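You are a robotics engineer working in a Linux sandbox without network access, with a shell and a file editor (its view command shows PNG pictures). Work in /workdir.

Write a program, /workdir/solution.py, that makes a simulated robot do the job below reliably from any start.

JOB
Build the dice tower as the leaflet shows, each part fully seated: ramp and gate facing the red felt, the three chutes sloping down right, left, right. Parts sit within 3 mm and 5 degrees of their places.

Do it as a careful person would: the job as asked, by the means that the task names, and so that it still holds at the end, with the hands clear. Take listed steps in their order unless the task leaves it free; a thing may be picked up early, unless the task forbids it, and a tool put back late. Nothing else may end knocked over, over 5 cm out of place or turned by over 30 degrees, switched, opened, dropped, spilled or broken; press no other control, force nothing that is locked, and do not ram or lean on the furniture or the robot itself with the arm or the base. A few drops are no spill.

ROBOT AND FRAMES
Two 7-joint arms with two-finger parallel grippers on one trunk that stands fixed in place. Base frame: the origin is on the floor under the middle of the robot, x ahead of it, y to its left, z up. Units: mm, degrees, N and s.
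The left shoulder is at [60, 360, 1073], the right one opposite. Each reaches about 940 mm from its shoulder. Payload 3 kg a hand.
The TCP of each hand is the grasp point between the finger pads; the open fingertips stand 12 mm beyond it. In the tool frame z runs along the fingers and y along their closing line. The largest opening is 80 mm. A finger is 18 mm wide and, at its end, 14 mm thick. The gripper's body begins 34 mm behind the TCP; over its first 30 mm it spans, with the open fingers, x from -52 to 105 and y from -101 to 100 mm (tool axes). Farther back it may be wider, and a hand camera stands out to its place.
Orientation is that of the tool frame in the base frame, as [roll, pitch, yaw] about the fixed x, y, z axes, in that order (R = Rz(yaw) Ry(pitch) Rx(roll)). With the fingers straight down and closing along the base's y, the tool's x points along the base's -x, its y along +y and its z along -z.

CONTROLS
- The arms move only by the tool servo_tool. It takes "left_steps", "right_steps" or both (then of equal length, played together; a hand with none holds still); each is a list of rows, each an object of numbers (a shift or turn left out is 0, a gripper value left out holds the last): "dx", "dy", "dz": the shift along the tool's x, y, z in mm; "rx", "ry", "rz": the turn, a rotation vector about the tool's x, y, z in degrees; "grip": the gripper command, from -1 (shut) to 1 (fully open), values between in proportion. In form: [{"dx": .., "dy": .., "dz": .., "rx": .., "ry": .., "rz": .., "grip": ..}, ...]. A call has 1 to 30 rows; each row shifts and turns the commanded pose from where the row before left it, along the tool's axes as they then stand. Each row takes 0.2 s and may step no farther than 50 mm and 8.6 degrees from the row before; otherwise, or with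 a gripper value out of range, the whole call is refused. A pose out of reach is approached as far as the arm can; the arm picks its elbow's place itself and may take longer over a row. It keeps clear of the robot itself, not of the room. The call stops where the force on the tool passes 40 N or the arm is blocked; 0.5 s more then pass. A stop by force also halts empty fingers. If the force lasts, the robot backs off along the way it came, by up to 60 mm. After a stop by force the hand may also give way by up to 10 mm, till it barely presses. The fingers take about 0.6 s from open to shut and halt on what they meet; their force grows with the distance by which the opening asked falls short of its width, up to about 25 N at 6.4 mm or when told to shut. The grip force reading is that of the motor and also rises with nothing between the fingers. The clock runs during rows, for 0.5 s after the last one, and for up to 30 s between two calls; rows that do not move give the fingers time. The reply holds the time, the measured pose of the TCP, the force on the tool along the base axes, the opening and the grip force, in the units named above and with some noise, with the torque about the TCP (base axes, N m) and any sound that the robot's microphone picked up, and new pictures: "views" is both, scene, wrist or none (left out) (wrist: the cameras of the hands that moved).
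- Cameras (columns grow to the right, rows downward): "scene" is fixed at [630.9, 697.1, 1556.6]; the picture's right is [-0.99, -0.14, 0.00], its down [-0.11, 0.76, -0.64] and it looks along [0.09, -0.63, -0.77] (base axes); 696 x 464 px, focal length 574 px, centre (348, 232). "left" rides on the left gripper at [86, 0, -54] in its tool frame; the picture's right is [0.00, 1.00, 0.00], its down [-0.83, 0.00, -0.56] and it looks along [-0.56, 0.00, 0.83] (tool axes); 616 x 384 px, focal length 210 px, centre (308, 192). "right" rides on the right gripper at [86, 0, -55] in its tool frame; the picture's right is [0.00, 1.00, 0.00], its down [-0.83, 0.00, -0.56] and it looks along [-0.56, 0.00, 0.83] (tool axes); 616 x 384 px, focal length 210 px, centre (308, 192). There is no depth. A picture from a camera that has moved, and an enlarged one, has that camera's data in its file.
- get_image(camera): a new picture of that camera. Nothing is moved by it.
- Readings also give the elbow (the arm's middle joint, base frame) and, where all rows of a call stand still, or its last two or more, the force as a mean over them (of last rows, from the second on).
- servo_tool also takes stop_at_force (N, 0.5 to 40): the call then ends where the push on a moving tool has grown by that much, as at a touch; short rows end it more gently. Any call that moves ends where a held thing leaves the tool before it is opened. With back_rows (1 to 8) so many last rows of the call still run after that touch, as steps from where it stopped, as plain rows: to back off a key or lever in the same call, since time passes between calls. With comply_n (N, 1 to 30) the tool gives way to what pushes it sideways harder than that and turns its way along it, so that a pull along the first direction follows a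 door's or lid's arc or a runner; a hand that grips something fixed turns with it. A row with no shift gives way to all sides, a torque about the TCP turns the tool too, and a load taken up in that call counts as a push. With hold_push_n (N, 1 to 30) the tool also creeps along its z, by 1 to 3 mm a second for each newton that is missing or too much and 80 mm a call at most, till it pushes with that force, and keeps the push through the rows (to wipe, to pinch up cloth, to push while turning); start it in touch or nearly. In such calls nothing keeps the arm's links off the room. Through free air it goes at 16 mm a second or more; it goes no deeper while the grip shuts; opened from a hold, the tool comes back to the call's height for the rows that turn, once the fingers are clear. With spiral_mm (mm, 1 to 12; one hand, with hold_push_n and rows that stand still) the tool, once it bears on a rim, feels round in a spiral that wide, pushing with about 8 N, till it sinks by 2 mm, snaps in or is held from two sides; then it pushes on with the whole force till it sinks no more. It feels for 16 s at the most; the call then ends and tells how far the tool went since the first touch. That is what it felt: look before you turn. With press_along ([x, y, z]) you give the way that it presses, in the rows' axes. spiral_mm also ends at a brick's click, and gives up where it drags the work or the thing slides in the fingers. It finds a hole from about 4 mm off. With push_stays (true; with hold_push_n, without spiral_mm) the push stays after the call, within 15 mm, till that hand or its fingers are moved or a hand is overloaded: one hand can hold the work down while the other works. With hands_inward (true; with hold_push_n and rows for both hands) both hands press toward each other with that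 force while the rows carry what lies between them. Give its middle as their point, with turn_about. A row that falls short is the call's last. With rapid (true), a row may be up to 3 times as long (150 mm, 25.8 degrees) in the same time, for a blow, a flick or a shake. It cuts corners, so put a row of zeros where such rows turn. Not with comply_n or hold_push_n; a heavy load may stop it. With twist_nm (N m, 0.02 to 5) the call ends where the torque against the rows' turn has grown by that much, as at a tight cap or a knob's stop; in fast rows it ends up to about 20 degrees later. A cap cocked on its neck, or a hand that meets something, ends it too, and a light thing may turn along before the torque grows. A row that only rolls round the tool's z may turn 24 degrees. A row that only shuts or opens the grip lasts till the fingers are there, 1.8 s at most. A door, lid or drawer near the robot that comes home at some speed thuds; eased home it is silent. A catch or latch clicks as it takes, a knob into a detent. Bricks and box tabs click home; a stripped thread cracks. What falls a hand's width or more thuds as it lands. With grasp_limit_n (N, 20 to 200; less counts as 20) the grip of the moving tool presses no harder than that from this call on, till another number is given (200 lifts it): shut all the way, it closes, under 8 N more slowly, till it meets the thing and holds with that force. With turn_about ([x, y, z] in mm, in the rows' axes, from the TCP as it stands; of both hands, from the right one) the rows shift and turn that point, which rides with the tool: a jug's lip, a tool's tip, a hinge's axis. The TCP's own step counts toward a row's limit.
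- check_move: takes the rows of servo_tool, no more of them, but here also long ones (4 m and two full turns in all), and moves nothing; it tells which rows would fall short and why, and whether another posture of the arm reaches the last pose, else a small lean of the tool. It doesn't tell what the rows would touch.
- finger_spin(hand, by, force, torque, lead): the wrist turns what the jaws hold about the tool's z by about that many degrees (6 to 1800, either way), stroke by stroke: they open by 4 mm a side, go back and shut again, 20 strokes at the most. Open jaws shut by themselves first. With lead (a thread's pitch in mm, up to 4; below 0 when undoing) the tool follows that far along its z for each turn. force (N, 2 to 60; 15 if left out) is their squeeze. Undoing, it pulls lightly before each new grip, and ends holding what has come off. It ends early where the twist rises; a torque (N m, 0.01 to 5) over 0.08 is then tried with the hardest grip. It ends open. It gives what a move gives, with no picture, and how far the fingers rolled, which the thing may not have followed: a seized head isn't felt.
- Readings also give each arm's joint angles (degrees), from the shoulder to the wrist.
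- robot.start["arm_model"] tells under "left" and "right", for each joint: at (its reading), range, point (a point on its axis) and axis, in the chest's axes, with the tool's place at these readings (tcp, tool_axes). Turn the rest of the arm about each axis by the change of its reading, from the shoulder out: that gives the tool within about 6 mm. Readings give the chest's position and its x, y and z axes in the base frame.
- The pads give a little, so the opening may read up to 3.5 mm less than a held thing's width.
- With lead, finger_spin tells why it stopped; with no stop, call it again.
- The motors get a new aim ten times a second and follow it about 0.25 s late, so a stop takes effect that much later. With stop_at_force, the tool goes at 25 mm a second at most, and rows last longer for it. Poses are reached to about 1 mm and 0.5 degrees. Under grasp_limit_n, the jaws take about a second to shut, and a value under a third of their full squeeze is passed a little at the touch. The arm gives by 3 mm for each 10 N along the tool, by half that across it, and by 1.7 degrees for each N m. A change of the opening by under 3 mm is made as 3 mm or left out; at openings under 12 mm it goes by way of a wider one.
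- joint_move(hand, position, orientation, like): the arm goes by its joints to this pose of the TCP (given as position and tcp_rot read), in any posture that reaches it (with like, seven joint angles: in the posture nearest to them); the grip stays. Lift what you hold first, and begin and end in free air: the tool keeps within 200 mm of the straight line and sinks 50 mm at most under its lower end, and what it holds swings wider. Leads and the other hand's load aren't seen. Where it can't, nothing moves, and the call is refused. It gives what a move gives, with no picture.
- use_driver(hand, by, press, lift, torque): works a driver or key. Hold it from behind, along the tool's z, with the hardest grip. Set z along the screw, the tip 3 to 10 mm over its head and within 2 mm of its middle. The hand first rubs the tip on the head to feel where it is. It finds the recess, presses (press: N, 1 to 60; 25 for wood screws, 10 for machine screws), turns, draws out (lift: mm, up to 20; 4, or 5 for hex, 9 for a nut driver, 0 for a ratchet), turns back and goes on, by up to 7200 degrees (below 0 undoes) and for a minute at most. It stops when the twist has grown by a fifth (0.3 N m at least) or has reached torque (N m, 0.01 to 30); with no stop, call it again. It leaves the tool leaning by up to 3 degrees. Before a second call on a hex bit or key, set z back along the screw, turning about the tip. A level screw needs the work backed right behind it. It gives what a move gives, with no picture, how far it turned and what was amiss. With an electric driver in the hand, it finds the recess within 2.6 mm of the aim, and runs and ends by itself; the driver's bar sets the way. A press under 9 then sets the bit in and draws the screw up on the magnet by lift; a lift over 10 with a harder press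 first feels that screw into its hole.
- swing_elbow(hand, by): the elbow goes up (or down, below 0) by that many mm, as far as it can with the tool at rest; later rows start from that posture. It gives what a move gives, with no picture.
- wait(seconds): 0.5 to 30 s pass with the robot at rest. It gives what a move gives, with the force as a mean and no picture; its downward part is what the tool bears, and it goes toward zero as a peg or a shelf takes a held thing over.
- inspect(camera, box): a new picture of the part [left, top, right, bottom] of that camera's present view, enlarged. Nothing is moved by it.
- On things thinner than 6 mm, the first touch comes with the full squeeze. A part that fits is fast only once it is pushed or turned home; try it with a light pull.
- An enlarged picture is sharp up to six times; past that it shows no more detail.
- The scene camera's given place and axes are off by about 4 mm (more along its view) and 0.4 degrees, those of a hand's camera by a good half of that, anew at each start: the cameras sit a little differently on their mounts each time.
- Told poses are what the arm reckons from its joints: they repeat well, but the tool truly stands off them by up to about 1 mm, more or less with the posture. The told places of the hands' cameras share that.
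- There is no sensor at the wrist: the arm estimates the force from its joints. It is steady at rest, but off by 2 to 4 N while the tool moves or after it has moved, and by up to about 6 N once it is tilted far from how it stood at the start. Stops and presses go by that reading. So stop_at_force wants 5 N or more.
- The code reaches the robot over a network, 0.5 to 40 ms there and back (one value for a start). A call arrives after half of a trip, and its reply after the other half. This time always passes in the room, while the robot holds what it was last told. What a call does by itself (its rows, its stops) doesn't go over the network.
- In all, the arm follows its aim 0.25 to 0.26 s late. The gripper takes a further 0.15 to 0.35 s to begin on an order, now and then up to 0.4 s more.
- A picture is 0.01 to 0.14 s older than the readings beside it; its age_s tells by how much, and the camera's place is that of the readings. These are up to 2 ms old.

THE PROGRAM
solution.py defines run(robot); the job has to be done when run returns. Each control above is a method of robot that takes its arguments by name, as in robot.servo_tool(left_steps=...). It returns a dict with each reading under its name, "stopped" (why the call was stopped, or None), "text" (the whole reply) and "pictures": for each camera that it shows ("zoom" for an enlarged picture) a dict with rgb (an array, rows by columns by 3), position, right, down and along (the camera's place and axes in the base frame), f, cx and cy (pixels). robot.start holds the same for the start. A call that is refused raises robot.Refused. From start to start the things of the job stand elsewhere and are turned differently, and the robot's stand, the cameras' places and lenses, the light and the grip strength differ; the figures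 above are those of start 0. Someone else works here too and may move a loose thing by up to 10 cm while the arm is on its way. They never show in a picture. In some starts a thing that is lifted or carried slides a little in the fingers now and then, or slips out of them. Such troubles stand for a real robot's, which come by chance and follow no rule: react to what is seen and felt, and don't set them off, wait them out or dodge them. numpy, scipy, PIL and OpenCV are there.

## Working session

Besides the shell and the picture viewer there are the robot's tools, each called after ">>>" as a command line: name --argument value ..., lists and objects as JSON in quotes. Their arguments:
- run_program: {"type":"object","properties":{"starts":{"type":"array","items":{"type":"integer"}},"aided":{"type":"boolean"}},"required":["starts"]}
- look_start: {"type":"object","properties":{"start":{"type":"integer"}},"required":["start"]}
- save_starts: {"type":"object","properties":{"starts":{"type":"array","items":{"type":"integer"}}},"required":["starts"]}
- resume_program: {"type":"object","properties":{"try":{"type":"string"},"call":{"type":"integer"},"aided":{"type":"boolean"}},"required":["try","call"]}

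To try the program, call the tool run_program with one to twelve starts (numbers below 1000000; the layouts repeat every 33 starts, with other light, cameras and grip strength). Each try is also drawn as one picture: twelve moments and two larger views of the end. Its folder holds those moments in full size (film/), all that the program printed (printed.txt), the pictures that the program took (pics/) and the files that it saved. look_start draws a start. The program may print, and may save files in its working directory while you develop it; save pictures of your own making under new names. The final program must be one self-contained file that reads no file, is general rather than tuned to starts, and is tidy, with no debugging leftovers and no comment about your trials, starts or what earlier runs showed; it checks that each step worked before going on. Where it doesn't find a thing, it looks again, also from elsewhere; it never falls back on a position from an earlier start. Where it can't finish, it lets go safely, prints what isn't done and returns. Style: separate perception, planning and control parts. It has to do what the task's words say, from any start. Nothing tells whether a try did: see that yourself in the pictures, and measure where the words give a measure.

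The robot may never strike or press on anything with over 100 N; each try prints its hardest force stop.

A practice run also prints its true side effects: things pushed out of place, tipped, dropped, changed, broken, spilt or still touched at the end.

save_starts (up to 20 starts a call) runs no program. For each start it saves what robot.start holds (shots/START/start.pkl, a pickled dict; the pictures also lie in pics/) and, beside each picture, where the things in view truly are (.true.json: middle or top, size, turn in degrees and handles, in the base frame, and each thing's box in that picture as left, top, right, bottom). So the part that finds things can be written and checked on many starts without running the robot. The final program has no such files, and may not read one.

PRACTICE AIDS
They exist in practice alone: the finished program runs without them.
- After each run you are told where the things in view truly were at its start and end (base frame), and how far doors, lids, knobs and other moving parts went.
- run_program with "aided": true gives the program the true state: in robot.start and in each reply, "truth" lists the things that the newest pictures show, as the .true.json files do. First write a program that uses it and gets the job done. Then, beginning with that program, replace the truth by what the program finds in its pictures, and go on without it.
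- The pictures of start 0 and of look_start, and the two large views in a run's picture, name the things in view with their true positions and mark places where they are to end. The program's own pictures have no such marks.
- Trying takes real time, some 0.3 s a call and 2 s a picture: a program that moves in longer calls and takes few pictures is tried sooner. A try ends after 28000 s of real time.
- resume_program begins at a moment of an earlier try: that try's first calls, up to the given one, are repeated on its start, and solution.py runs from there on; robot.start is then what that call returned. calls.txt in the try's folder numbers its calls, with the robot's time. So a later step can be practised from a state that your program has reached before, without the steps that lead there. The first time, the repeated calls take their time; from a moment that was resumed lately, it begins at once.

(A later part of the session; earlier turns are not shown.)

```bash
cd /workdir; cat src/c_see.py
```

```text
from b_kit import *
#--


# ======================================================================================
# Perception: pictures
# ======================================================================================

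MAT_CHROMA = np.array([-0.38, -0.16])  # log(red / green) and log(blue / green) in neutral light
ROOM_CHROMA = np.array([0.03, -0.06])


def soft(value, width):
    """Near 1 where the value is above zero, near 0 below."""
    return 0.5 + 0.5 * np.tanh(value / width)


class Camera:
    """What has been learnt of a camera: the error of its told place and its colour cast."""

    def __init__(self):
        self.mount = np.eye(4)
        self.cast = np.zeros(2)
        self.table = ROOM_CHROMA


class Picture:
    """A picture, its camera's pose and the robot's hand in it."""

    def __init__(self, data, camera, tool=None, opening=0.0):
        right = unit(np.asarray(data["right"], float))
        along = unit(data["along"] - right * (right @ data["along"]))
        position = data["position"] if tool is None else apply(tool, LENS[:3, 3])
        self.told = pose(np.c_[right, np.cross(along, right), along], position)
        self.camera, self.tool = camera, tool
        self.focal, self.centre = float(data["f"]), np.array([data["cx"], data["cy"]]) - 0.5
        self.rgb = np.asarray(data["rgb"], np.float32)
        self.size = np.array(self.rgb.shape[1::-1])
        self.tone = cv2.GaussianBlur(np.sqrt(self.rgb + 8) / 6, (0, 0), 0.6)
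        self.hand = None
        if tool is not None:
            blocks = hand_boxes(opening)[:2 * len(FINGER) + 1]
            padded = [block + np.sign(block - block.mean(0)) * [1.5, 0.5, 1.5] for block in blocks]
            self.hand = Body(Blocks(padded), tool)
        self._colours = {}

    @property
    def pose(self):
        return self.told @ self.camera.mount

    @property
    def origin(self):
        return self.pose[:3, 3]

    def project(self, points):
        local = apply(inverse(self.pose), points)
        return local[..., :2] / np.maximum(local[..., 2:], 1e-3) * self.focal + self.centre

    def rays(self, pixels):
        flat = (np.asarray(pixels) - self.centre) / self.focal
        return unit(np.concatenate([flat, np.ones_like(flat[..., :1])], -1)) @ self.pose[:3, :3].T

    def on_plane(self, pixels, z):
        rays = self.rays(pixels)
        return self.origin + rays * (z - self.origin[2]) / np.minimum(rays[..., 2:], -1e-3)

    def contains(self, pixels):
        return np.all((pixels > 2) & (pixels < self.size - 3), axis=-1)

    def sees(self, points, others):
        """Which points are in the picture, and hidden neither by those bodies nor by the hand."""
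        seen = self.contains(self.project(points))
        for other in list(others) + [self.hand] * (self.hand is not None):
            if seen.any():
                seen[seen] = ~other.hides(self.origin, points[seen])
        return seen

    def outline(self, bodies):
        """Mask of the pixels that the bodies cover."""
        mask = np.zeros(self.size[::-1], np.uint8)
        for body in bodies:
            for block in body.shape.blocks:
                pixels = self.project(apply(body.pose, block)).clip(-20000, 20000)
                cv2.fillConvexPoly(mask, cv2.convexHull(pixels.round().astype(np.int32)), 1)
        return mask > 0

    def chroma(self):
        logs = np.log(cv2.GaussianBlur(self.rgb, (0, 0), 0.8) + 12)
        return logs[..., 0] - logs[..., 1], logs[..., 2] - logs[..., 1], logs.mean(2)

    def colour(self, name):
        """For each pixel, from 0 to 1, how well it suits that colour."""
        key = (*self.camera.cast, *self.camera.table)
        if key not in self._colours:
            red, blue, _ = self.chroma()
            off_table = np.hypot(red - self.camera.table[0], blue - self.camera.table[1])
            red, blue = red - self.camera.cast[0], blue - self.camera.cast[1]
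            glaring = soft(self.rgb[..., 0] - 205, 10) * soft(-0.205 - blue, 0.025)
            maps = {"orange": np.maximum(soft(red - 0.2, 0.08) * soft(-0.16 - blue, 0.05), glaring),
                    "purple": soft(blue - 0.13, 0.04) * soft(red + 0.25, 0.05),
                    "red": soft(red - 0.22, 0.06) * soft(0.15 - np.abs(blue), 0.04),
                    "green": soft(-0.23 - red, 0.05) * soft(-0.06 - blue, 0.03),
                    "grey": soft(0.22 - np.abs(red + 0.01), 0.05) * soft(0.2 - np.abs(blue + 0.06), 0.04),
                    "table": soft(0.035 - off_table, 0.012),
                    "pale": soft(self.rgb.min(2) - 105, 25) * soft(red + 0.1, 0.05)}
            self._colours = {key: {name: value.astype(np.float32) for name, value in maps.items()}}
        return self._colours[key][name]

    def unblocked(self):
        """1 for the pixels that the robot's own hand leaves free, else 0."""
        return 1 - self.outline([self.hand] if self.hand else []).astype(np.float32)


def sample(image, pixels):
    """The image's values at an array (rows, columns, 2) of pixel positions."""
    return cv2.remap(image, np.ascontiguousarray(pixels, np.float32), None, cv2.INTER_LINEAR,
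                     borderMode=cv2.BORDER_REPLICATE)


# ======================================================================================
# Perception: fitting a shape's edges to those in pictures
# ======================================================================================

class EdgeMatch:
    """A body's visible edge points in one picture, each with the picture's edges near it.

    offsets (mm across the edge) and strengths (0 to 1) hold a few candidates for each point.
    """

    CANDIDATES = 5

    def __init__(self, body, picture, others, reach):
        self.picture = picture
        points, tangents = apply(body.pose, body.shape.edges), body.shape.tangents @ body.pose[:3, :3].T
        seen = picture.sees(points, besides(others, body))
        for other in besides(others, body):
            if other.middle[2] > body.middle[2] and np.linalg.norm(other.middle - body.middle) < 55:
                seen &= other.shape.outside(apply(inverse(other.pose), points + UP)) > 0.8
        self.points = points[:0]
        if seen.any():
            self._keep_visible(body, points[seen], tangents[seen])
        if len(self.points):
            self._find_edges(body.shape, reach)

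    def _keep_visible(self, body, points, tangents):
        """Looks just past each point on both sides: an edge shows where the two looks differ."""
        origin = self.picture.origin
        across = unit(np.cross(tangents, points - origin))
        hits = [body.cast(origin, unit(points + side * 0.15 * across - origin)) for side in (-1, 1)]
        depth = np.minimum([hit[0] for hit in hits], 1e5)
        normals = np.array([hit[1] for hit in hits])
        paint = np.where(depth < 1e5, np.array(body.shape.paint)[[hit[2] for hit in hits]], "")
        bent = (normals[0] * normals[1]).sum(1) < 0.97
        keep = depth.min(0) > np.linalg.norm(points - origin, axis=1) - 1.0
        keep &= (paint[0] != paint[1]) | ((paint[0] != "") & (bent | (np.abs(depth[0] - depth[1]) > 2)))
        self.points, self.across, self.tangents = points[keep], across[keep], tangents[keep]
        self.paint = paint[:, keep]
        lighter = np.diff(normals[:, keep, 2], axis=0)[0]
        same = self.paint[0] == self.paint[1]
        self.lighter = np.where(same & (np.abs(lighter) > 0.5), np.sign(lighter), 0)
        self.upward = normals[:, keep, 2] > 0.5
        length = np.linalg.norm(np.cross(self.tangents, unit(self.points - origin)), axis=1)
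        self.weights = length * np.where(same & (self.lighter == 0), 0.35, 1.0)

    def _find_edges(self, shape, reach):
        picture = self.picture
        pixels = picture.project(self.points)
        along = picture.project(self.points + self.tangents) - pixels
        normal = unit(along)[:, ::-1] * [1, -1]
        scale = ((picture.project(self.points + self.across) - pixels) * normal).sum(1)
        normal *= np.sign(scale)[:, None]
        self.pixel = 1 / np.abs(scale)
        half = int(reach / np.median(self.pixel)) + 5
        steps = np.arange(-half, half + 1.0)
        line = pixels[:, None] + normal[:, None] * steps[:, None]
        tone = np.mean([sample(picture.tone, line + slide * along[:, None]) for slide in (-0.8, -0.4, 0, 0.4, 0.8)], 0)
        change = tone[:, 2:] - tone[:, :-2]
        contrast = np.linalg.norm(change, axis=2)
        strength = contrast ** 2 / (contrast ** 2 + 0.07 ** 2)
        strength *= np.where(change.sum(2) * self.lighter[:, None] < 0, 0.25, 1)
        pale = np.pad(sample(picture.colour("pale"), line), ((0, 0), (1, 1)), mode="edge")
        for colour in set(shape.paint):
            suits = np.pad(sample(picture.colour(colour), line), ((0, 0), (1, 1)), mode="edge")
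            for side, beside in ((0, np.s_[:, :-4]), (1, np.s_[:, 4:])):
                own = (self.paint[side] == colour)[:, None]
                foreign = (self.paint[1 - side] == colour)[:, None] & ~own
                shining = np.maximum(suits[beside], 0.8 * pale[beside] * self.upward[side][:, None])
                strength *= np.where(own, 0.15 + 0.85 * shining, np.where(foreign, 1 - 0.4 * suits[beside], 1))
        before, here, after = contrast[:, :-2], contrast[:, 1:-1], contrast[:, 2:]
        offsets = steps[2:-2] + 0.5 * (before - after) / np.minimum(before - 2 * here + after, -1e-6)
        strength = strength[:, 1:-1] * ((here > before) & (here >= after))
        nearness = 1 - 0.5 * np.abs(steps[2:-2]) / half
        best = np.argsort(-strength * nearness, axis=1)[:, :self.CANDIDATES]
        self.offsets = np.take_along_axis(offsets, best, 1).clip(-half, half) * self.pixel[:, None]
        self.strengths = np.take_along_axis(strength, best, 1)

    def slopes(self, pivot):
        """How each point's offset grows with a twist of the body about the pivot."""
        return np.c_[self.across, np.cross(self.points - pivot, self.across)]


def match_edges(bodies, pictures, others, reach):
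    others = besides(others, *bodies) + list(bodies)
    matches = [EdgeMatch(body, picture, others, reach) for picture in pictures for body in bodies]
    return [match for match in matches if len(match.points)]


def stacked(matches, name):
    return np.concatenate([getattr(match, name) for match in matches])


def agreement(residuals, strengths, widths):
    return strengths * np.exp(-0.5 * (residuals / widths[:, None]) ** 2)


def solve_offsets(matches, slopes, prior, pull, spread, tries):
    """The change of parameters that lays the most edge points on picture edges.

    Robust least squares with a shrinking catch width, from several first guesses at once.
    prior is the information matrix of the parameters and pull their expected change.
    """
    every = slice(None, None, len(slopes) // 900 + 1 if tries > 1 else 1)
    offsets, strengths, weights, pixel = (stacked(matches, name)[every].astype(np.float32)
                                          for name in ("offsets", "strengths", "weights", "pixel"))
    slopes = slopes[every]
    finest = np.maximum(0.8 * pixel, 0.2)
    worth = 0.1 * weights
    scatter = np.linalg.inv(slopes.T @ slopes / len(slopes) / spread ** 2 * 3 + prior)
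    guesses = np.random.default_rng(0).standard_normal((tries, len(pull))) @ np.linalg.cholesky(scatter).T
    guesses[0] = 0
    products = (slopes[:, :, None] * slopes[:, None, :]).reshape(len(slopes), -1)
    for width in np.geomspace(0.6 * spread, 0.2 * spread, 9):
        widths = np.maximum(finest, width)
        residuals = offsets - (guesses @ slopes.T).astype(np.float32)[..., None]
        likeness = agreement(residuals, strengths, widths)
        best = likeness.argmax(2)[..., None]
        trust = np.take_along_axis(likeness, best, 2)[..., 0] * worth / widths ** 2
        errors = np.take_along_axis(residuals, best, 2)[..., 0]
        normal = (trust @ products).reshape(tries, len(pull), -1) + prior
        guesses += np.linalg.solve(normal, ((trust * errors) @ slopes + (pull - guesses) @ prior)[..., None])[..., 0]
    likeness = agreement(offsets - (guesses @ slopes.T)[..., None], strengths, widths).max(2)
    merit = likeness @ worth - 0.5 * np.einsum("ki,ij,kj->k", guesses - pull, prior, guesses - pull)
    return guesses[merit.argmax()]


def doubt(shifts, turns, axes=np.eye(3)):
    """Information matrix of a pose known to within these mm and degrees along the given axes."""
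    both = np.kron(np.eye(2), axes)
    return both @ np.diag(1 / np.r_[np.broadcast_to(shifts, 3), np.radians(np.broadcast_to(turns, 3))] ** 2) @ both.T


MOUNT_DOUBT = doubt((2.5, 2.5, 5), 0.4)


def move_together(bodies, where):
    """Moves the bodies as one, so that the first comes to that pose."""
    change = where @ inverse(bodies[0].pose)
    for body in bodies:
        body.pose = change @ body.pose


def fit(bodies, pictures, others=(), prior=doubt(8, 10), spreads=(4, 1.5, 0.6), cameras=()):
    """Moves the bodies as one till their edges lie on those in the pictures.

    The mounts of the given cameras are corrected along with them. Returns how well they match.
    """
    expected = bodies[0].pose
    priors = block_diag(prior, *[MOUNT_DOUBT] * len(cameras))
    for spread in spreads:
        matches = match_edges(bodies, pictures, others, 2 * spread)
        if not matches:
            return 0.0
        slopes = np.vstack([np.hstack([match.slopes(bodies[0].pose[:3, 3])] + [
            -match.slopes(match.picture.origin) @ np.kron(np.eye(2), match.picture.told[:3, :3])
            * (match.picture.camera is camera) for camera in cameras]) for match in matches])
        pull = np.concatenate([twist_between(bodies[0].pose, expected)]
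                              + [twist_between(camera.mount, np.eye(4)) for camera in cameras])
        change = solve_offsets(matches, slopes, priors, pull, spread, 24 if spread > 1 else 1).reshape(-1, 6)
        move_together(bodies, nudged(bodies[0].pose, change[0]))
        for camera, twist in zip(cameras, change[1:]):
            camera.mount = nudged(camera.mount, twist)
    return match_score(bodies, pictures, others)[0]


def match_score(bodies, pictures, others=(), slack=0.35):
    """The share of the bodies' visible edges that the pictures bear out, and how many those are."""
    matches = match_edges(bodies, pictures, others, 2 * slack)
    if not matches:
        return 0.0, 0.0
    widths, weights = np.maximum(0.8 * stacked(matches, "pixel"), slack), stacked(matches, "weights")
    likeness = agreement(stacked(matches, "offsets"), stacked(matches, "strengths"), widths).max(1)
    return float(likeness @ weights / weights.sum()), float(weights.sum())
```

```bash
cd /workdir; cat src/d_find.py
```

```text
from c_see import *
#--


# ======================================================================================
# Perception: telling look-alike poses apart
# ======================================================================================

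def cover_score(body, pictures, others):
    """How well the pixels that the body covers agree with those of its colour round it."""
    both = either = 0.0
    for picture in pictures:
        pixels = picture.project(apply(body.pose, body.shape.corners))
        low, high = np.maximum(pixels.min(0) - 3, 3), np.minimum(pixels.max(0) + 3, picture.size - 4)
        if (high - low).min() < 8:
            continue
        pixels = np.stack(np.meshgrid(*np.linspace(low, high, 28).T), -1)
        suits = sample(picture.colour(body.shape.colour) * (1 - picture.colour("table")), pixels).ravel()
        rays = picture.rays(pixels).reshape(-1, 3)
        depth = body.cast(picture.origin, rays)[0]
        seen = picture.sees(picture.origin + rays * np.minimum(depth, 1000)[:, None], others)
        both += (suits * np.isfinite(depth))[seen].sum()
        either += np.maximum(suits, np.isfinite(depth))[seen].sum()
    return both / max(either, 1.0)


def is_missing(body, pictures, others):
    """Whether the pictures plainly show something else where the body should be."""
    points, suits = apply(body.pose, body.shape.core), []
    for picture in pictures:
        colours = np.max([picture.colour(name) for name in set(body.shape.paint)], 0)
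        suits += list(sample(colours, picture.project(points)[None])[0, picture.sees(points, besides(others, body))])
    return len(suits) > 80 and np.mean(suits) < 0.45


def look_alikes(shape):
    """The turns that leave a part's outline much the same but not the part; first of all, no turn."""
    if shape is FENCE:
        return [np.eye(4), shift(z=shape.size[2]) @ turn("x", 180)]
    return [turn("z", yaw) for yaw in range(0, 360, 90 if shape in (CHUTE, GATEHOUSE) else 360)]


def likenesses(body, pictures, others):
    """From 0 to 1, how well the pictures bear out each look-alike of the body."""
    others = besides(others, body)
    ways = [Body(body.shape, body.pose @ way) for way in look_alikes(body.shape)]
    shares, counts = np.transpose([match_score([way], pictures, others) for way in ways])
    edges = 0.35 + (shares - 0.35) * counts / max(counts.mean(), 1)
    return (edges + [cover_score(way, pictures, others) for way in ways]) / 2


def take_likeliest(body, scores):
    body.pose = body.pose @ look_alikes(body.shape)[scores.argmax()]
    return scores.max()


# ======================================================================================
# Perception: finding the board, the base and the leaflet
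# ======================================================================================

def level_grid(middle, half, cell, z):
    axes = [m + np.arange(-h, h + cell / 2, cell) for m, h in zip(middle[:2], np.broadcast_to(half, 2))]
    return np.stack(np.meshgrid(*axes, [z], indexing="ij"), -1)[:, :, 0]


def balance_on_room(picture):
    """First guess at a camera's colour cast: the room is nearly grey."""
    red, blue, _ = picture.chroma()
    plain = np.abs(red + blue) < 0.25
    if plain.any():
        picture.camera.cast = np.array([np.median(red[plain]), np.median(blue[plain])]) - ROOM_CHROMA


def balance_on_board(pictures, world):
    """Takes the cameras' colour casts from the mat, and the table's colour from round it."""
    grid = level_grid(world.board.middle, 340, 6, world.board.top)
    beyond = world.beyond(grid)
    for camera in {picture.camera for picture in pictures}:
        mat, table = [], []
        for picture in (picture for picture in pictures if picture.camera is camera):
            pixels = picture.project(grid)
            chroma, seen = sample(np.dstack(picture.chroma()[:2]), pixels), picture.contains(pixels)
            mat.append(chroma[seen & (beyond < -10) & (sample(picture.colour("green"), pixels) > 0.3)])
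            table.append(chroma[seen & (np.abs(beyond - 32) < 18) & (sample(picture.colour("grey"), pixels) > 0.3)])
        if min(sum(map(len, mat)), sum(map(len, table))) > 100:
            camera.cast = np.median(np.vstack(mat), 0) - MAT_CHROMA
            camera.table = np.median(np.vstack(table), 0)


def find_patch(pictures, colour, size, middle, half, heights, cell):
    """Pose of the level rectangle of that size which best explains that colour in the pictures, or None."""
    offsets = level_grid((0, 0), cell * (np.hypot(*size) // (2 * cell) + 1), cell, 0)[..., :2]
    stamps = {yaw: np.clip((size / 2 - np.abs(offsets @ turn("z", yaw)[:2, :2])).min(-1) / cell + 0.5, 0, 1)
              for yaw in range(0, 180, 4)}
    best_score, best = 0.0, None
    for z in heights:
        grid = level_grid(middle, half, cell, z)
        votes = np.zeros(grid.shape[:2], np.float32)
        for picture in pictures:
            pixels, depth = picture.project(grid), np.maximum(apply(inverse(picture.pose), grid)[..., 2], 50)
            area = max(picture.origin[2] - z, 0) * picture.focal ** 2 / depth ** 3
            votes += (sample(picture.colour(colour), pixels) - 0.35) * area * picture.contains(pixels)
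        for yaw, stamp in stamps.items():
            scores = cv2.filter2D(votes, -1, stamp, borderType=cv2.BORDER_CONSTANT)
            if scores.max() > best_score:
                best_score, best = scores.max(), shift(*grid.reshape(-1, 3)[scores.argmax()]) @ turn("z", yaw)
    return best


def find_board_roughly(pictures):
    where = find_patch(pictures, "green", BOARD.size[:2], (750, 0), (450, 700), range(600, 900, 15), 12)
    return None if where is None else Body(BOARD, where)


def find_board(pictures, world):
    """Sharpens what is known of the board's place."""
    board = world.board
    where = find_patch(pictures, "green", BOARD.size[:2], board.middle, 350, board.top + np.arange(-25, 26, 5), 6)
    board.pose = board.pose if where is None else where
    fit([board], pictures, world.tower, doubt(10, (0.1, 0.1, 4)), (8, 4, 2, 1))
    board.pose = levelled(board.pose)


def find_felt(pictures, board):
    return find_patch(pictures, "red", FELT.size[:2], board.middle, 280, [board.top + FLOOR], 4)


def find_base(pictures, world):
    """The base's pose: near where it was last seen or else by its felt. None if it doesn't show."""
    def tried(where):
        tower = [Body(BASE, where)] + [Body(step.shape, where @ step.place) for step in LEAFLET_STEPS[:len(world.built)]]
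        return fit(tower, pictures, (), doubt((8, 8, 4), (0.3, 0.3, 8)), (6, 3, 1.5, 0.8)), tower[0].pose

    found = [tried(levelled(world.base.pose))] if world.base else []
    felt = find_felt(pictures, world.board)
    if felt is not None:
        found += [tried(felt @ turn("z", yaw) @ shift(0, -FELT.middle[1], -FLOOR)) for yaw in (0, 180)]
    score, where = max(found, key=lambda pair: pair[0], default=(0.0, None))
    log(" base", np.array([f[0] for f in found]))
    return where if score > 0.35 else None


def find_leaflet(pictures, board):
    """The leaflet: the leaning plane behind the board on which the pictures agree."""
    grid = board.middle + np.stack(np.mgrid[130:430:4, -360:360:4, 10:300:4], -1).reshape(75, -1, 3)
    total, squares, views = np.zeros((3, *grid.shape[:2]), np.float32)
    for picture in pictures:
        tone, pixels = picture.tone.mean(2), picture.project(grid)
        detail = np.tanh((cv2.GaussianBlur(tone, (0, 0), 1.2) - cv2.GaussianBlur(tone, (0, 0), 5)) / 0.06)
        seen = picture.contains(pixels) * sample(ndimage.minimum_filter(picture.unblocked(), 11), pixels)
        value = sample(detail, pixels) * seen
        total, squares, views = total + value, squares + value ** 2, views + seen
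    agreeing = ((total ** 2 - squares) / np.maximum(views * (views - 1), 6)).ravel()
    points = grid.reshape(-1, 3)[np.argsort(-agreeing)[:6000]]
    planes = []
    for yaw, lean in itertools.product(np.arange(-30, 31, 1.5), range(14, 41, 2)):
        frame = shift(*board.middle) @ turn("z", yaw) @ turn("y", lean)
        votes = np.bincount((apply(inverse(frame), points)[:, 0] / 3).astype(int).clip(0))
        votes = np.convolve(votes, [1, 2, 1], "same") * (np.arange(len(votes)) > 30)
        planes.append((votes.max(), frame @ shift(3 * votes.argmax() + 1.5)))
    frame = max(planes, key=lambda plane: plane[0])[1]
    local = apply(inverse(frame), points)
    right, left = np.percentile(local[np.abs(local[:, 0]) < 4, 1], (3, 97))
    foot = (board.top - frame[2, 3]) / frame[2, 2] - 10
    return Body(Blocks([box((-4, 4), (right - 55, left + 55), (z, z + 8)) for z in foot + np.arange(0, 340, 8)]), frame)


# ======================================================================================
# Perception: finding the parts
# ======================================================================================

class Evidence:
    """How surely the cells of a space hold each part colour, or an edge: it must show so from all sides."""

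    CELL, KINDS = 3.0, ("orange", "purple", "grey", "edge")

    def __init__(self, pictures, world, middle, half, top):
        self.relief, self.level = Relief(world.board, world.tower), world.board.top
        self.low = np.r_[middle[:2] - half, self.level - 15]
        axes = [np.arange(low, high, self.CELL) for low, high in zip(self.low, np.r_[middle[:2] + half, top])]
        grid = np.stack(np.meshgrid(*axes, indexing="ij"), -1).reshape(len(axes[0]), -1, 3)
        sums, views = np.zeros((*grid.shape[:2], 4), np.float32), np.zeros(grid.shape[:2], np.float32)
        for picture in pictures:
            pixels, telling = picture.project(grid), self._telling(picture, world.tower)
            telling = sample(telling, pixels) * picture.contains(pixels)
            sums += sample(self._votes(picture), pixels) * telling[..., None]
            views += telling
        shares = (sums / np.maximum(views, 3)[..., None]).clip(0, 1).reshape(*map(len, axes), 4)
        self.cells = {name: np.pad(shares[1:-1, 1:-1, 1:-1, k], 1) for k, name in enumerate(self.KINDS)}

    @staticmethod
    def _telling(picture, known):
        """1 for the pixels that show neither the hand nor one of the known bodies."""
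        telling = picture.unblocked()
        for body in known:
            telling *= 1 - picture.outline([body]) * np.max([picture.colour(name) for name in set(body.shape.paint)], 0)
        return telling

    def _votes(self, picture):
        empty = np.maximum(picture.colour("green"), picture.colour("table"))
        votes = [1.3 * picture.colour(name) * (1 - empty) - 0.3 - 2.5 * empty for name in self.KINDS[:3]]
        contrast = sum(cv2.Sobel(picture.tone, -1, *way) ** 2 for way in ((1, 0), (0, 1))).sum(2)
        edge = cv2.dilate(contrast / (contrast + 0.2) * picture.colour("grey"), np.ones((3, 3)))
        return np.dstack(votes + [1.6 * edge - 0.6])

    def at(self, kind, points):
        cells = self.cells[kind]
        index = ((points - self.low) / self.CELL + 0.5).astype(int).clip(0, np.array(cells.shape) - 1)
        return cells[index[..., 0], index[..., 1], index[..., 2]]

    def spots(self, shape):
        """Where, seen from above, something like the shape stands."""
        depth = ndimage.gaussian_filter(self.cells[shape.colour].sum(2).clip(0, 8) * self.CELL, 16 / self.CELL)
        if shape.colour != "grey":
            return self.low[:2] + self.CELL * np.argwhere((depth == ndimage.maximum_filter(depth, 11)) & (depth > 2))
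        edges = ndimage.gaussian_filter(self.cells["edge"][:, :, 10:].max(2), 16 / self.CELL)
        likely = ((depth > 2) | (edges > 0.3))[::2, ::2]
        places, suits = self.low[:2] + 2 * self.CELL * np.argwhere(likely), np.zeros(likely.shape)
        suits[likely] = np.max([self.weigh(shape, turn("z", yaw)[:3, :3], places)[0] for yaw in range(0, 90, 15)], 0)
        return self.low[:2] + 2 * self.CELL * np.argwhere((suits == ndimage.maximum_filter(suits, 9)) & (suits > 0.2))

    def weigh(self, shape, rotations, places):
        """Sets the shape down with its middle over each place. Returns how well it suits, and its middles."""
        def placed(points):
            return (points - shape.middle) @ np.swapaxes(rotations, -1, -2) + middles[..., None, :]

        middles = np.concatenate([places, np.zeros_like(places[..., :1])], -1)
        middles[..., 2] = -self.relief.headroom(placed(shape.feet))
        core, halo = placed(shape.core), placed(shape.halo)
        suits = self.at(shape.colour, core).mean(-1) - self.at(shape.colour, halo).mean(-1)
        if shape.colour == "grey":
            edges = placed(shape.edges[::len(shape.edges) // 150])
            upper = edges[..., 2] > middles[..., 2:]
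            rims = (self.at("edge", edges) * upper).sum(-1) / upper.sum(-1) - self.at("edge", halo).mean(-1)
            suits = 0.6 * (suits + rims)
        return suits, middles

    def climb(self, shape, spot, rest):
        """A few poses near that spot and that way up which suit the evidence, each with its merit."""
        random = np.random.default_rng(0)
        rotations = np.array([(turn("z", yaw) @ rest)[:3, :3] for yaw in range(0, 360, 30)])
        places, level = np.tile(spot, (len(rotations), 1)), self.level + apply(rest, shape.middle)[2]
        for step, spread in enumerate(np.geomspace(9, 1, 14)):
            scatter = random.normal(0, spread, (len(places), 20, 5)) * (np.arange(20) > 0)[:, None]
            scatter[..., 2:4] *= random.random((len(places), 20, 1)) < 0.4
            turns = Rotation.from_rotvec(scatter[..., 2:].reshape(-1, 3), degrees=True).as_matrix()
            tried = turns.reshape(-1, 20, 3, 3) @ rotations[:, None]
            suits, middles = self.weigh(shape, tried, places[:, None] + scatter[..., :2])
            merit = suits - 0.2 * np.tanh((middles[..., 2] - level).clip(0) / 8)
            rows = np.argsort(-merit.max(1))[:max(14 - 2 * step, 5)]
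            best = rows, merit.argmax(1)[rows]
            rotations, middles, merit = tried[best], middles[best], merit[best]
            places = middles[:, :2]
        return [(value, pose(rotation, middle - rotation @ shape.middle))
                for value, rotation, middle in zip(merit, rotations, middles)]

    def guesses(self, shape, spot):
        """The likeliest poses of the shape near that spot; an upright one is given the lead."""
        found = [(merit + 0.1 * (rest[2, 2] > 0.9), where) for rest in shape.rests()
                 for merit, where in self.climb(shape, spot, rest)]
        found.sort(key=lambda guess: -guess[0])
        poses = []
        for merit, where in found:
            if merit > max(0.35, found[0][0] - 0.22) and not any(same_outside(shape, where, other) for other in poses):
                poses.append(where)
        return poses[:6]


def same_outside(shape, first, second):
    """Whether the shape fills about the same space at both poses, the same way up."""
    corners = apply(inverse(first) @ second, shape.corners)
    return first[:3, 2] @ second[:3, 2] > 0.95 and shape.hull.outside(corners).max() < 6


def overlap(first, second):
    return (first.shape.hull.outside(apply(inverse(first.pose) @ second.pose, second.shape.core)) < 0).mean()


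CANDS = []  # DEV
def find_loose_parts(wanted, pictures, world, margin, hints=()):
    """Bodies for as many of the wanted shapes as the pictures show. hints: bodies worth trying."""
    board = world.board
    spaces = [(board.middle, np.abs(board.pose[:2, :3]) @ BOARD_SIZE / 2 + margin, board.top + 90)]
    spaces += [(body.middle, 85, world.height + 70) for body in world.built[1:2]]
    guesses = []
    for space in spaces:
        evidence = Evidence(pictures, world, *space)
        guesses += [Body(shape, where) for shape in dict.fromkeys(wanted)
                    for spot in evidence.spots(shape) for where in evidence.guesses(shape, spot)]
    candidates = []
    for body in guesses + list(hints):
        fit([body], pictures, world.tower, doubt(5, 8), (3.5, 1.5))
        candidates.append((take_likeliest(body, likenesses(body, pictures, world.tower)) + 0.02 * body.pose[2, 2], body))
    found, missing = [], list(wanted)
    CANDS[:] = candidates  # DEV
    for score, body in sorted(candidates, key=lambda candidate: -candidate[0]):
        if score > 0.42 and body.shape in missing and all(overlap(other, body) < 0.15 for other in found):
            missing.remove(body.shape)
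            found.append(body)
    for body in found:
        fit([body], pictures, world.tower + found, doubt(2, 4), (1.5, 0.8))
        scores = likenesses(body, pictures, world.tower + found)
        take_likeliest(body, scores)
        body.lead = scores.max() - np.sort(np.r_[0, scores])[-2]
        log(" found", body.shape.name, body, scores)
    return found


def find_in_hand(body, picture, others):
    """Fits a held part to the picture: it may have slid or swung between the pads. Returns whether it shows."""
    tool, believed = picture.tool, body.pose
    pads, down = tool @ shift(z=PAD_MIDDLE), tool[:3, 3] - drawn_out(tool, 1)[:3, 3]
    prior = doubt((5, 1.5, 5), (0.6, 9, 0.6), tool[:3, :3])
    poses, scores = [], []
    for swing, slide in [(0, 0)] + list(itertools.product((0, -14, 14, -28, 28, -45, 45), (0, 7, 14, 21))):
        body.pose = pads @ turn("y", swing) @ inverse(pads) @ shift(*slide * down) @ believed
        fit([body], [picture], others, prior, (4, 2, 1, 0.4) if poses else (3, 1, 0.4))
        poses.append(body.pose)
        scores.append((*match_score([body], [picture], others, 0.5), cover_score(body, [picture], others)))
        if scores[0][0] > 0.6 and np.all(np.less(gap(poses[0], believed), 2.5)):
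            break
    shares, counts, covers = np.transpose(scores)
    best = np.argmax((shares - 0.25) * counts / max(counts.mean(), 1) + covers)
    body.pose = poses[best] if shares[best] > 0.42 else believed
    log("  in hand", shares[best], covers[best], len(poses), twist_between(inverse(tool) @ believed, inverse(tool) @ poses[best]) * [1, 1, 1, 57.3, 57.3, 57.3])
    return shares[best] > 0.42


def find_tower_again(world, picture):
    """Fits the base and what stands on it, as one, to a close picture. Returns whether they show."""
    tower, believed = world.tower, levelled(world.tower[0].pose)
    move_together(tower, believed)
    fit(tower, [picture], world.loose, doubt((3, 3, 1), (0.2, 0.2, 2)), (3.5, 1.2, 0.5, 0.4))
    score = match_score(tower, [picture], world.loose, 0.7)[0]
    log("  tower", score, twist_between(believed, tower[0].pose) * [1, 1, 1, 57.3, 57.3, 57.3])
    if score < 0.4:
        move_together(tower, believed)
    return score >= 0.4
```

```bash
cd /workdir; cat src/e_arm.py src/f_plan.py
```

```text
from d_find import *
#--


# ======================================================================================
# Planning: what an arm can reach
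# ======================================================================================

HANDS, FULL_OPENING = ("left", "right"), 80.0
FINGERS_DOWN = pose(np.diag([-1.0, 1.0, -1.0]))
UPPER_ARM, FOREARM, WRIST_ASIDE, WRIST_BACK, LINK_RADIUS = 326.6, 392.8, 88.0, 207.0, 62.0


def tool_pose(position, yaw=0.0, pitch=0.0):
    """Fingers down with the camera looking along yaw; a pitch below 0 points them that way too."""
    return shift(*position) @ turn("z", yaw) @ turn("y", pitch) @ FINGERS_DOWN


def swing_and_spin(tool):
    """The tool's lean from straight down, as a rotation vector, and its yaw without that lean."""
    axis = np.cross(-UP, tool[:3, 2])
    swing = unit(axis) * np.arctan2(np.linalg.norm(axis), -tool[2, 2])
    upright = Rotation.from_rotvec(-swing).as_matrix() @ tool[:3, :3] @ FINGERS_DOWN[:3, :3]
    return swing, yaw_of(upright)


def dot(first, second):
    return (first * second).sum(-1, keepdims=True)


class Posture:
    """How an arm stands, elbow up, with its tool at a pose or at each of several."""

    def __init__(self, shoulder, side, tool):
        fingers = tool[..., :3, 2]
        self.knuckle = tool[..., :3, 3] - WRIST_BACK * fingers
        forearm = unit(unit(self.knuckle - shoulder) - 0.5 * UP)
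        for _ in range(4):
            outward = unit(forearm - fingers * dot(forearm, fingers))
            self.wrist = self.knuckle - WRIST_ASIDE * outward
            stretch = np.linalg.norm(self.wrist - shoulder, axis=-1, keepdims=True)
            line = (self.wrist - shoulder) / stretch
            above = unit(UP - line * line[..., 2:])
            dip = np.arccos(np.minimum((FOREARM ** 2 + stretch ** 2 - UPPER_ARM ** 2) / (2 * FOREARM * stretch), 1))
            self.elbow = self.wrist - FOREARM * (np.cos(dip) * line - np.sin(dip) * above)
            forearm = np.cos(dip + 0.21) * line - np.sin(dip + 0.21) * above
        self.stretch = stretch[..., 0]
        self.bend = np.degrees(np.arccos(dot(forearm, fingers)[..., 0].clip(-1, 1)))
        roll = np.arctan2(-dot(outward, tool[..., :3, 1]), -dot(outward, tool[..., :3, 0]))[..., 0]
        self.roll = wrap(side * np.degrees(roll) + 45)
        self.flipped = dot(outward, unit(self.knuckle - shoulder))[..., 0] < 0.1

    @property
    def strain(self):
        """0 in an easy posture, 1 at the limits of the arm's length or of a wrist joint."""
        return np.max([2.0 * self.flipped, (self.stretch - 660) / 48, (np.abs(self.roll) - 120) / 30,
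                       (40 - self.bend) / 20, (self.bend - 115) / 30], axis=0)

    def underside(self):
        """Points under the wrist's links."""
        spokes = np.array([turn("z", yaw)[:3, :3] @ (0.85, 0, -0.55) for yaw in range(0, 360, 60)] + [-UP])
        forearm = self.wrist + 90 * unit(self.elbow - self.wrist)
        return np.concatenate([centre[..., None, :] + LINK_RADIUS * spokes
                               for centre in (self.knuckle, self.wrist, forearm)], -2)


def swept(first, last, spin):
    """Closely spaced poses from first to last, with the tool spinning by so many degrees on the way."""
    (swing0, spin0), (swing1, _) = swing_and_spin(first), swing_and_spin(last)
    turning = np.hypot(spin, np.degrees(np.linalg.norm(swing1 - swing0)))
    shares = np.linspace(0, 1, int(max(gap(first, last)[0] / 8, turning / 3)) + 2)
    return np.array([pose(Rotation.from_rotvec(swing0 + share * (swing1 - swing0)).as_matrix(),
                          first[:3, 3] + share * (last[:3, 3] - first[:3, 3]))
                     @ turn("z", spin0 + share * spin) @ FINGERS_DOWN for share in shares])


class Reach:
    """What one arm can reach."""

    def __init__(self, start, hand):
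        chest = pose(np.array(start["chest axes"]).T, start["chest position"])
        self.shoulder = apply(chest, start["arm_model"][hand]["point"][0])
        self.side = 1 if hand == "left" else -1

    def posture(self, tool):
        return Posture(self.shoulder, self.side, tool)

    def spins(self, first, last):
        """The two ways to spin the tool from one pose to another; first that which seems to suit the wrist."""
        short = wrap(swing_and_spin(last)[1] - swing_and_spin(first)[1])
        rolled = self.side * (self.posture(last).roll - self.posture(first).roll)
        return sorted((short, short - np.copysign(360, short)), key=lambda spin: abs(spin - rolled))

    def viewpoint(self, lens, yaw, pitch):
        """Tool pose that puts the camera there, or as near to it as the arm goes with ease."""
        tool = tool_pose(lens, yaw, pitch) @ shift(*-LENS[:3, 3])
        back = unit((self.shoulder - lens) * [1, 1, 0])
        while self.posture(tool).stretch > 685:
            tool = shift(*5 * back) @ tool
        return tool
from e_arm import *
#--


# ======================================================================================
# Planning: room for the hand
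# ======================================================================================

FINGER_MARGIN, PALM_MARGIN, TRAVEL_MARGIN = (1, 1.0), (7, 3.5), (14, 13.0)  # sideways and upward
FINGER_SLACK = 4.5  # the least gap on each side of a part when the fingers stand open round it
SAG = 20.0  # how far a carried part can slide down and still hang in the fingers


def wireframe(boxes, spacing):
    """Points along the edges of boxes and down the middle of their fronts."""
    points = []
    for xs, ys, zs in boxes:
        x, y, z = (np.linspace(low, high, int((high - low) / spacing) + 2) for low, high in (xs, ys, zs))
        points += [box(x, ys, zs), box(xs, y, zs), box(xs, ys, z), box([np.mean(xs)], y, zs[1:])]
    return np.unique(np.vstack(points), axis=0)


FINGER_POINTS, PALM_POINTS = wireframe(FINGER, 5), wireframe(PALM, 16)


def carried(tools, points):
    """Points of the tool frame, in the base frame for each of the tool's poses."""
    return points @ np.swapaxes(tools[:, :3, :3], 1, 2) + tools[:, None, :3, 3]


def finger_points(tools, openings):
    sideways = np.asarray(openings, float)[..., None, None] / 2 * tools[:, None, :3, 1]
    return np.concatenate([carried(tools, FINGER_POINTS * [1, side, 1]) + side * sideways for side in (-1, 1)], 1)


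def grip_room(relief, tools, widths, slack):
    """The hand's headroom when it comes in with that slack at each side of a part and closes on it."""
    rooms = [relief.headroom(finger_points(tools, widths), FINGER_MARGIN)]
    for poses in (tools, drawn_out(tools, 25)):
        rooms += [relief.headroom(finger_points(poses, widths + 2 * slack), FINGER_MARGIN),
                  relief.headroom(carried(poses, PALM_POINTS), PALM_MARGIN)]
    return np.min(rooms, 0)


def roomy_opening(relief, tool, width):
    """An opening that leaves about as much room inside the fingers as outside."""
    slacks = np.arange(FINGER_SLACK, 20, 1.5)
    room = grip_room(relief, np.array([tool] * len(slacks)), np.full(len(slacks), width), slacks[:, None].ravel())
    free = slacks[np.cumprod(room >= min(room[0], 0)).sum() - 1]
    return min(width + 2 * np.clip(free / 2 + 1, FINGER_SLACK, 10), FULL_OPENING)


def travel_room(relief, reach, tools, opening, load):
    points = [finger_points(tools, opening), carried(tools, PALM_POINTS), carried(tools, load) - SAG * UP,
              reach.posture(tools).underside()]
    return relief.headroom(np.concatenate(points, 1), TRAVEL_MARGIN)


def ways_over(relief, reach, first, last, opening, load):
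    """For each way to spin the tool, the legs of the lowest way between two poses that clears everything."""
    for spin in reach.spins(first, last):
        tools = swept(first, last, spin)
        raises = np.maximum(-travel_room(relief, reach, tools, opening, load), 0)
        corners = [0]
        while corners[-1] < len(tools) - 1:
            ahead = raises[corners[-1] + 1:] - raises[corners[-1]]
            slopes = ahead / np.arange(1, len(ahead) + 1)
            corners.append(corners[-1] + 1 + np.flatnonzero(slopes > slopes.max() - 0.02)[-1])
        tools[:, 2, 3] += np.interp(np.arange(len(tools)), corners, raises[corners])
        legs = [tools[begin + 1:end + 1] for begin, end in zip(corners, corners[1:])]
        yield [tools[0]] * int(raises[0] > 0) + legs + [last] * int(raises[-1] > 0)


def clear_of(relief, reach, tool, opening):
    """The tool's pose, raised as far as the empty hand needs to travel there."""
    return shift(z=max(-travel_room(relief, reach, tool[None], opening, np.zeros((0, 3)))[0], 0)) @ tool


def slab(middle, half, top):
    return Body(Blocks([box((-half, half), (-half, half), (top - 1, top))]), shift(*middle[:2]))


def travel_relief(world, *without):
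    """The relief, with a layer as high as the loose parts all over: one of them may have been moved."""
    tops = [body.top for body in besides(world.loose, *without) if body.top < world.board.top + 90]
    layer = slab(world.board.middle, 450, max(tops + [world.board.top + SLOT_TOP]) - 5)
    return Relief(world.board, world.things(*without) + [layer])


def survey_relief(world):
    """The relief when no part's place is certain."""
    layers = [slab(world.board.middle, 450, world.board.top + 80)]
    layers += [slab(body.middle, 140, body.top + 45) for body in world.built]
    return Relief(world.board, besides([world.leaflet]) + layers)


# ======================================================================================
# Planning: grasps, and routes of one or more transfers
# ======================================================================================

TRANSFER_COST, AWKWARD = 7.0, 8.0
NEAR_BARRED = np.c_[np.full((3, 3), 0.13), (16, 16, 90)]  # poses this close to a barred one are barred with it


class Grasps:
    """Every way to hold a shape: the tool's poses in its frame, with their widths and costs."""

    def __init__(self, shape):
        turns = np.array([turn("y", angle) @ shift(z=-PAD_MIDDLE)
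                          for angle in np.arange(0, 360, 2.5 if shape is FENCE else 10)])
        found = []
        for axis, point, width, cost in shape.pinches:
            fingers = -np.eye(3)[2 if axis < 2 else 1]
            for closing in (np.eye(3)[axis], -np.eye(3)[axis]):
                for grasp in pose(np.c_[np.cross(closing, fingers), closing, fingers], point) @ turns:
                    if apply(inverse(grasp), shape.corners)[:, 2].min() > PALM[0][2][1] + 3:
                        found.append((grasp, width, cost))
        self.poses, self.widths, self.costs = (np.array(column) for column in zip(*found))


class Transfer:
    """One arm takes a part that lies at `source` with a grasp and sets it down at `target`."""

    def __init__(self, hand, grasp, width, source, target):
        self.hand, self.grasp, self.width, self.source, self.target = hand, grasp, width, source, target
        self.final = False  # whether the target is the part's place in the tower


class Planner:
    """Chooses which part to move next, with which arm and grasp, and where to."""

    def __init__(self, start, world):
        self.world = world
        self.reaches = {hand: Reach(start, hand) for hand in HANDS}
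        self.grasps = {shape: Grasps(shape) for shape in {step.shape for step in LEAFLET_STEPS}}
        self.barred = []  # (hand, tool pose) that turned out to be out of reach or blocked

    def next_transfer(self):
        """A body and its next transfer: to its place or nearer to that, or out of the way. None if there is none."""
        world = self.world
        step, *later = LEAFLET_STEPS[len(world.built):]
        added = Body(step.shape, world.place(step))
        finished = [added] + [Body(other.shape, world.place(other)) for other in later if other.shape is not FENCE]
        choices = [body for body in world.loose if body.shape is step.shape]
        routes = {body: self.route(body, added.pose, world.things(body)) for body in choices}
        if all(transfer is None for _, transfer in routes.values()):
            return self._unblocking(choices, added.pose, finished)
        chosen = min(choices, key=lambda body: routes[body][0] - min(self.pick_cost(body, finished), 2 * AWKWARD))
        for body in world.loose:
            if body is not chosen and self.pick_cost(body, [added], chosen) > AWKWARD + 1:
                transfer = self.pick_cost(body, [], chosen) < AWKWARD + 1 and self.route_aside(body, finished)
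                if transfer:
                    return body, transfer
        return chosen, routes[chosen][1]

    def _unblocking(self, choices, goal, finished):
        """A neighbour to move aside so that one of the choices gets a route."""
        for body, other in itertools.product(choices, self.world.loose):
            near = min(np.linalg.norm(other.middle[:2] - point[:2]) for point in (body.middle, goal[:3, 3])) < 130
            if other is not body and near and self.route(body, goal, self.world.things(body, other))[1]:
                transfer = self.route_aside(other, finished)
                if transfer:
                    return other, transfer
        return None

    def hold_costs(self, relief, tools, widths):
        """For each hand and tool pose, how awkward it is to close or open the fingers there."""
        costs = np.full((len(HANDS), len(tools)), np.inf)
        lean = np.degrees(np.arccos(np.clip(-tools[:, 2, 2], -1, 1)))
        index = np.flatnonzero((lean < 67) & (np.abs(tools[:, 2, 1]) < 0.55))
        index = index[relief.headroom(carried(tools[index], PALM_POINTS[::5]), PALM_MARGIN) > 0]
        for row, hand in enumerate(HANDS):
            posture = self.reaches[hand].posture(tools[index])
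            fine = (posture.strain < 1) & (relief.headroom(posture.underside(), TRAVEL_MARGIN) > 0)
            costs[row, index[fine]] = 4 * posture.strain[fine] ** 2
            for barred in (tool for barred_hand, tool in self.barred if barred_hand == hand):
                costs[row, (np.abs(tools - barred)[:, :3] < NEAR_BARRED).all((1, 2))] = np.inf
        index = np.flatnonzero(np.isfinite(costs.min(0)))
        room = grip_room(relief, tools[index], widths[index], FINGER_SLACK)
        cramped = relief.headroom(carried(tools[index], PALM_POINTS), TRAVEL_MARGIN) < 0
        costs[:, index] += np.where(room < 0, np.inf, 2 * np.exp(-np.abs(room)) + 1.5 * cramped + (lean[index] / 22) ** 1.5)
        return costs

    def _priced(self, shape, poses, relief):
        grasps = self.grasps[shape]
        return [(where, self.hold_costs(relief, where @ grasps.poses, grasps.widths) + grasps.costs / 2)
                for where in poses]

    def pick_cost(self, body, added, *gone):
        """How awkward it would be to take the body once those are added and those are gone."""
        relief = Relief(self.world.board, self.world.things(body, *gone) + added, body)
        return self._priced(body.shape, [body.pose], relief)[0][1].min()

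    def free_spots(self, relief, radius):
        """A few places on the board, apart from each other, with room round them and in easy reach."""
        board = self.world.board
        places = level_grid(board.middle, 280, 8, board.top).reshape(-1, 3)
        room = ndimage.distance_transform_edt(relief.heights < board.top + 1)[relief.cells(places)]
        far = np.max([np.linalg.norm((places - reach.shoulder)[:, :2], axis=1) for reach in self.reaches.values()], 0)
        worth = np.minimum(room, 85) - 0.25 * np.maximum(far - 740, 0)
        worth[(room < radius + 8) | (self.world.beyond(places) > -radius)] = -np.inf
        spots = []
        while len(spots) < 3 and np.isfinite(worth.max()):
            spots.append(places[worth.argmax()])
            worth[np.linalg.norm(places - spots[-1], axis=1) < 80] = -np.inf
        return spots

    def stops(self, shape, relief, any_way_up):
        """Poses at which a part can be set down on the board."""
        rests = [rest for rest in shape.rests(9.5) if rest[2, 2] > 0.9 or any_way_up and shape is not FENCE]
        if any_way_up and shape is FENCE:
            rests += shape.rests(30)
        return [shift(*spot) @ turn("z", yaw) @ rest for spot in self.free_spots(relief, shape.radius)
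                for rest in rests for yaw in range(0, 360, 30)]

    def route(self, body, goal, others):
        """The cost of the best route that brings the body to the goal, and its first transfer."""
        shape, board = body.shape, self.world.board
        if any(body.bears(other) for other in others if other in self.world.loose):
            return np.inf, None
        sources = self._priced(shape, [body.pose @ twin for twin in shape.twins], Relief(board, others, body))
        goals = self._priced(shape, [goal @ twin for twin in shape.twins], Relief(board, others, Body(shape, goal)))
        cost, transfer = self._cheapest(shape, sources, [], goals)
        if all(np.isfinite([costs.min() for _, costs in ends]).any() for ends in (sources, goals)):
            relief = Relief(board, others)
            for any_way_up, bearable in ((False, 2.4 * TRANSFER_COST), (True, 5 * TRANSFER_COST)):
                if cost > bearable:
                    stops = self._priced(shape, self.stops(shape, relief, any_way_up), relief)
                    cost, transfer = self._cheapest(shape, sources, stops, goals)
        if transfer:
            transfer.final = any(transfer.target is where for where, _ in goals)
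        return cost, transfer

    def route_aside(self, body, finished):
        """A transfer to a spot from which the body can be taken however high the tower has grown."""
        others, board = self.world.things(body), self.world.board
        relief = Relief(board, others + finished + [body])
        sources = self._priced(body.shape, [body.pose], Relief(board, others, body))
        spots = self._priced(body.shape, self.stops(body.shape, relief, body.pose[2, 2] < 0.8), relief)
        return self._cheapest(body.shape, sources, [], spots)[1]

    def _cheapest(self, shape, sources, stops, goals):
        """Dijkstra's search over poses of a part; two are linked by a grasp that works at both."""
        grasps, nodes = self.grasps[shape], sources + stops + goals
        holds = np.array([costs.ravel() for _, costs in nodes], np.float32)
        spent = np.r_[np.zeros(len(sources)), np.full(len(stops + goals), np.inf)]
        firsts, done = [None] * len(nodes), np.zeros(len(nodes), bool)
        while True:
            here = np.where(done, np.inf, spent).argmin()
            if done[here] or np.isinf(spent[here]):
                return np.inf, None
            if here >= len(sources + stops):
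                return spent[here], firsts[here]
            done[here] = True
            links = holds + holds[here]
            for there in np.flatnonzero(spent[here] + TRANSFER_COST + links.min(1) < spent):
                spent[there] = spent[here] + TRANSFER_COST + links[there].min()
                row, grasp = divmod(links[there].argmin(), len(grasps.poses))
                firsts[there] = firsts[here] or Transfer(HANDS[row], grasps.poses[grasp], grasps.widths[grasp],
                                                         nodes[here][0], nodes[there][0])

    def resting_place(self, body, hand, grasp, width):
        """The easiest pose at which a hand can set down the part that it holds; failing all, as it hangs."""
        relief = Relief(self.world.board, self.world.things(body))
        places = self.free_spots(relief, body.shape.radius) or [body.middle]
        hanging = [shift(*(place - body.middle)) @ body.pose for place in places]
        hanging = [shift(z=-relief.headroom(apply(where, body.shape.feet))) @ where for where in hanging]
        stops = np.array(hanging + self.stops(body.shape, relief, True))
        costs = self.hold_costs(relief, stops @ grasp, np.full(len(stops), width))[HANDS.index(hand)]
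        return stops[np.argmin(costs + 3 * (stops[:, 2, 2] < 0.9) + 20 * (np.arange(len(stops)) < len(hanging)))]
```

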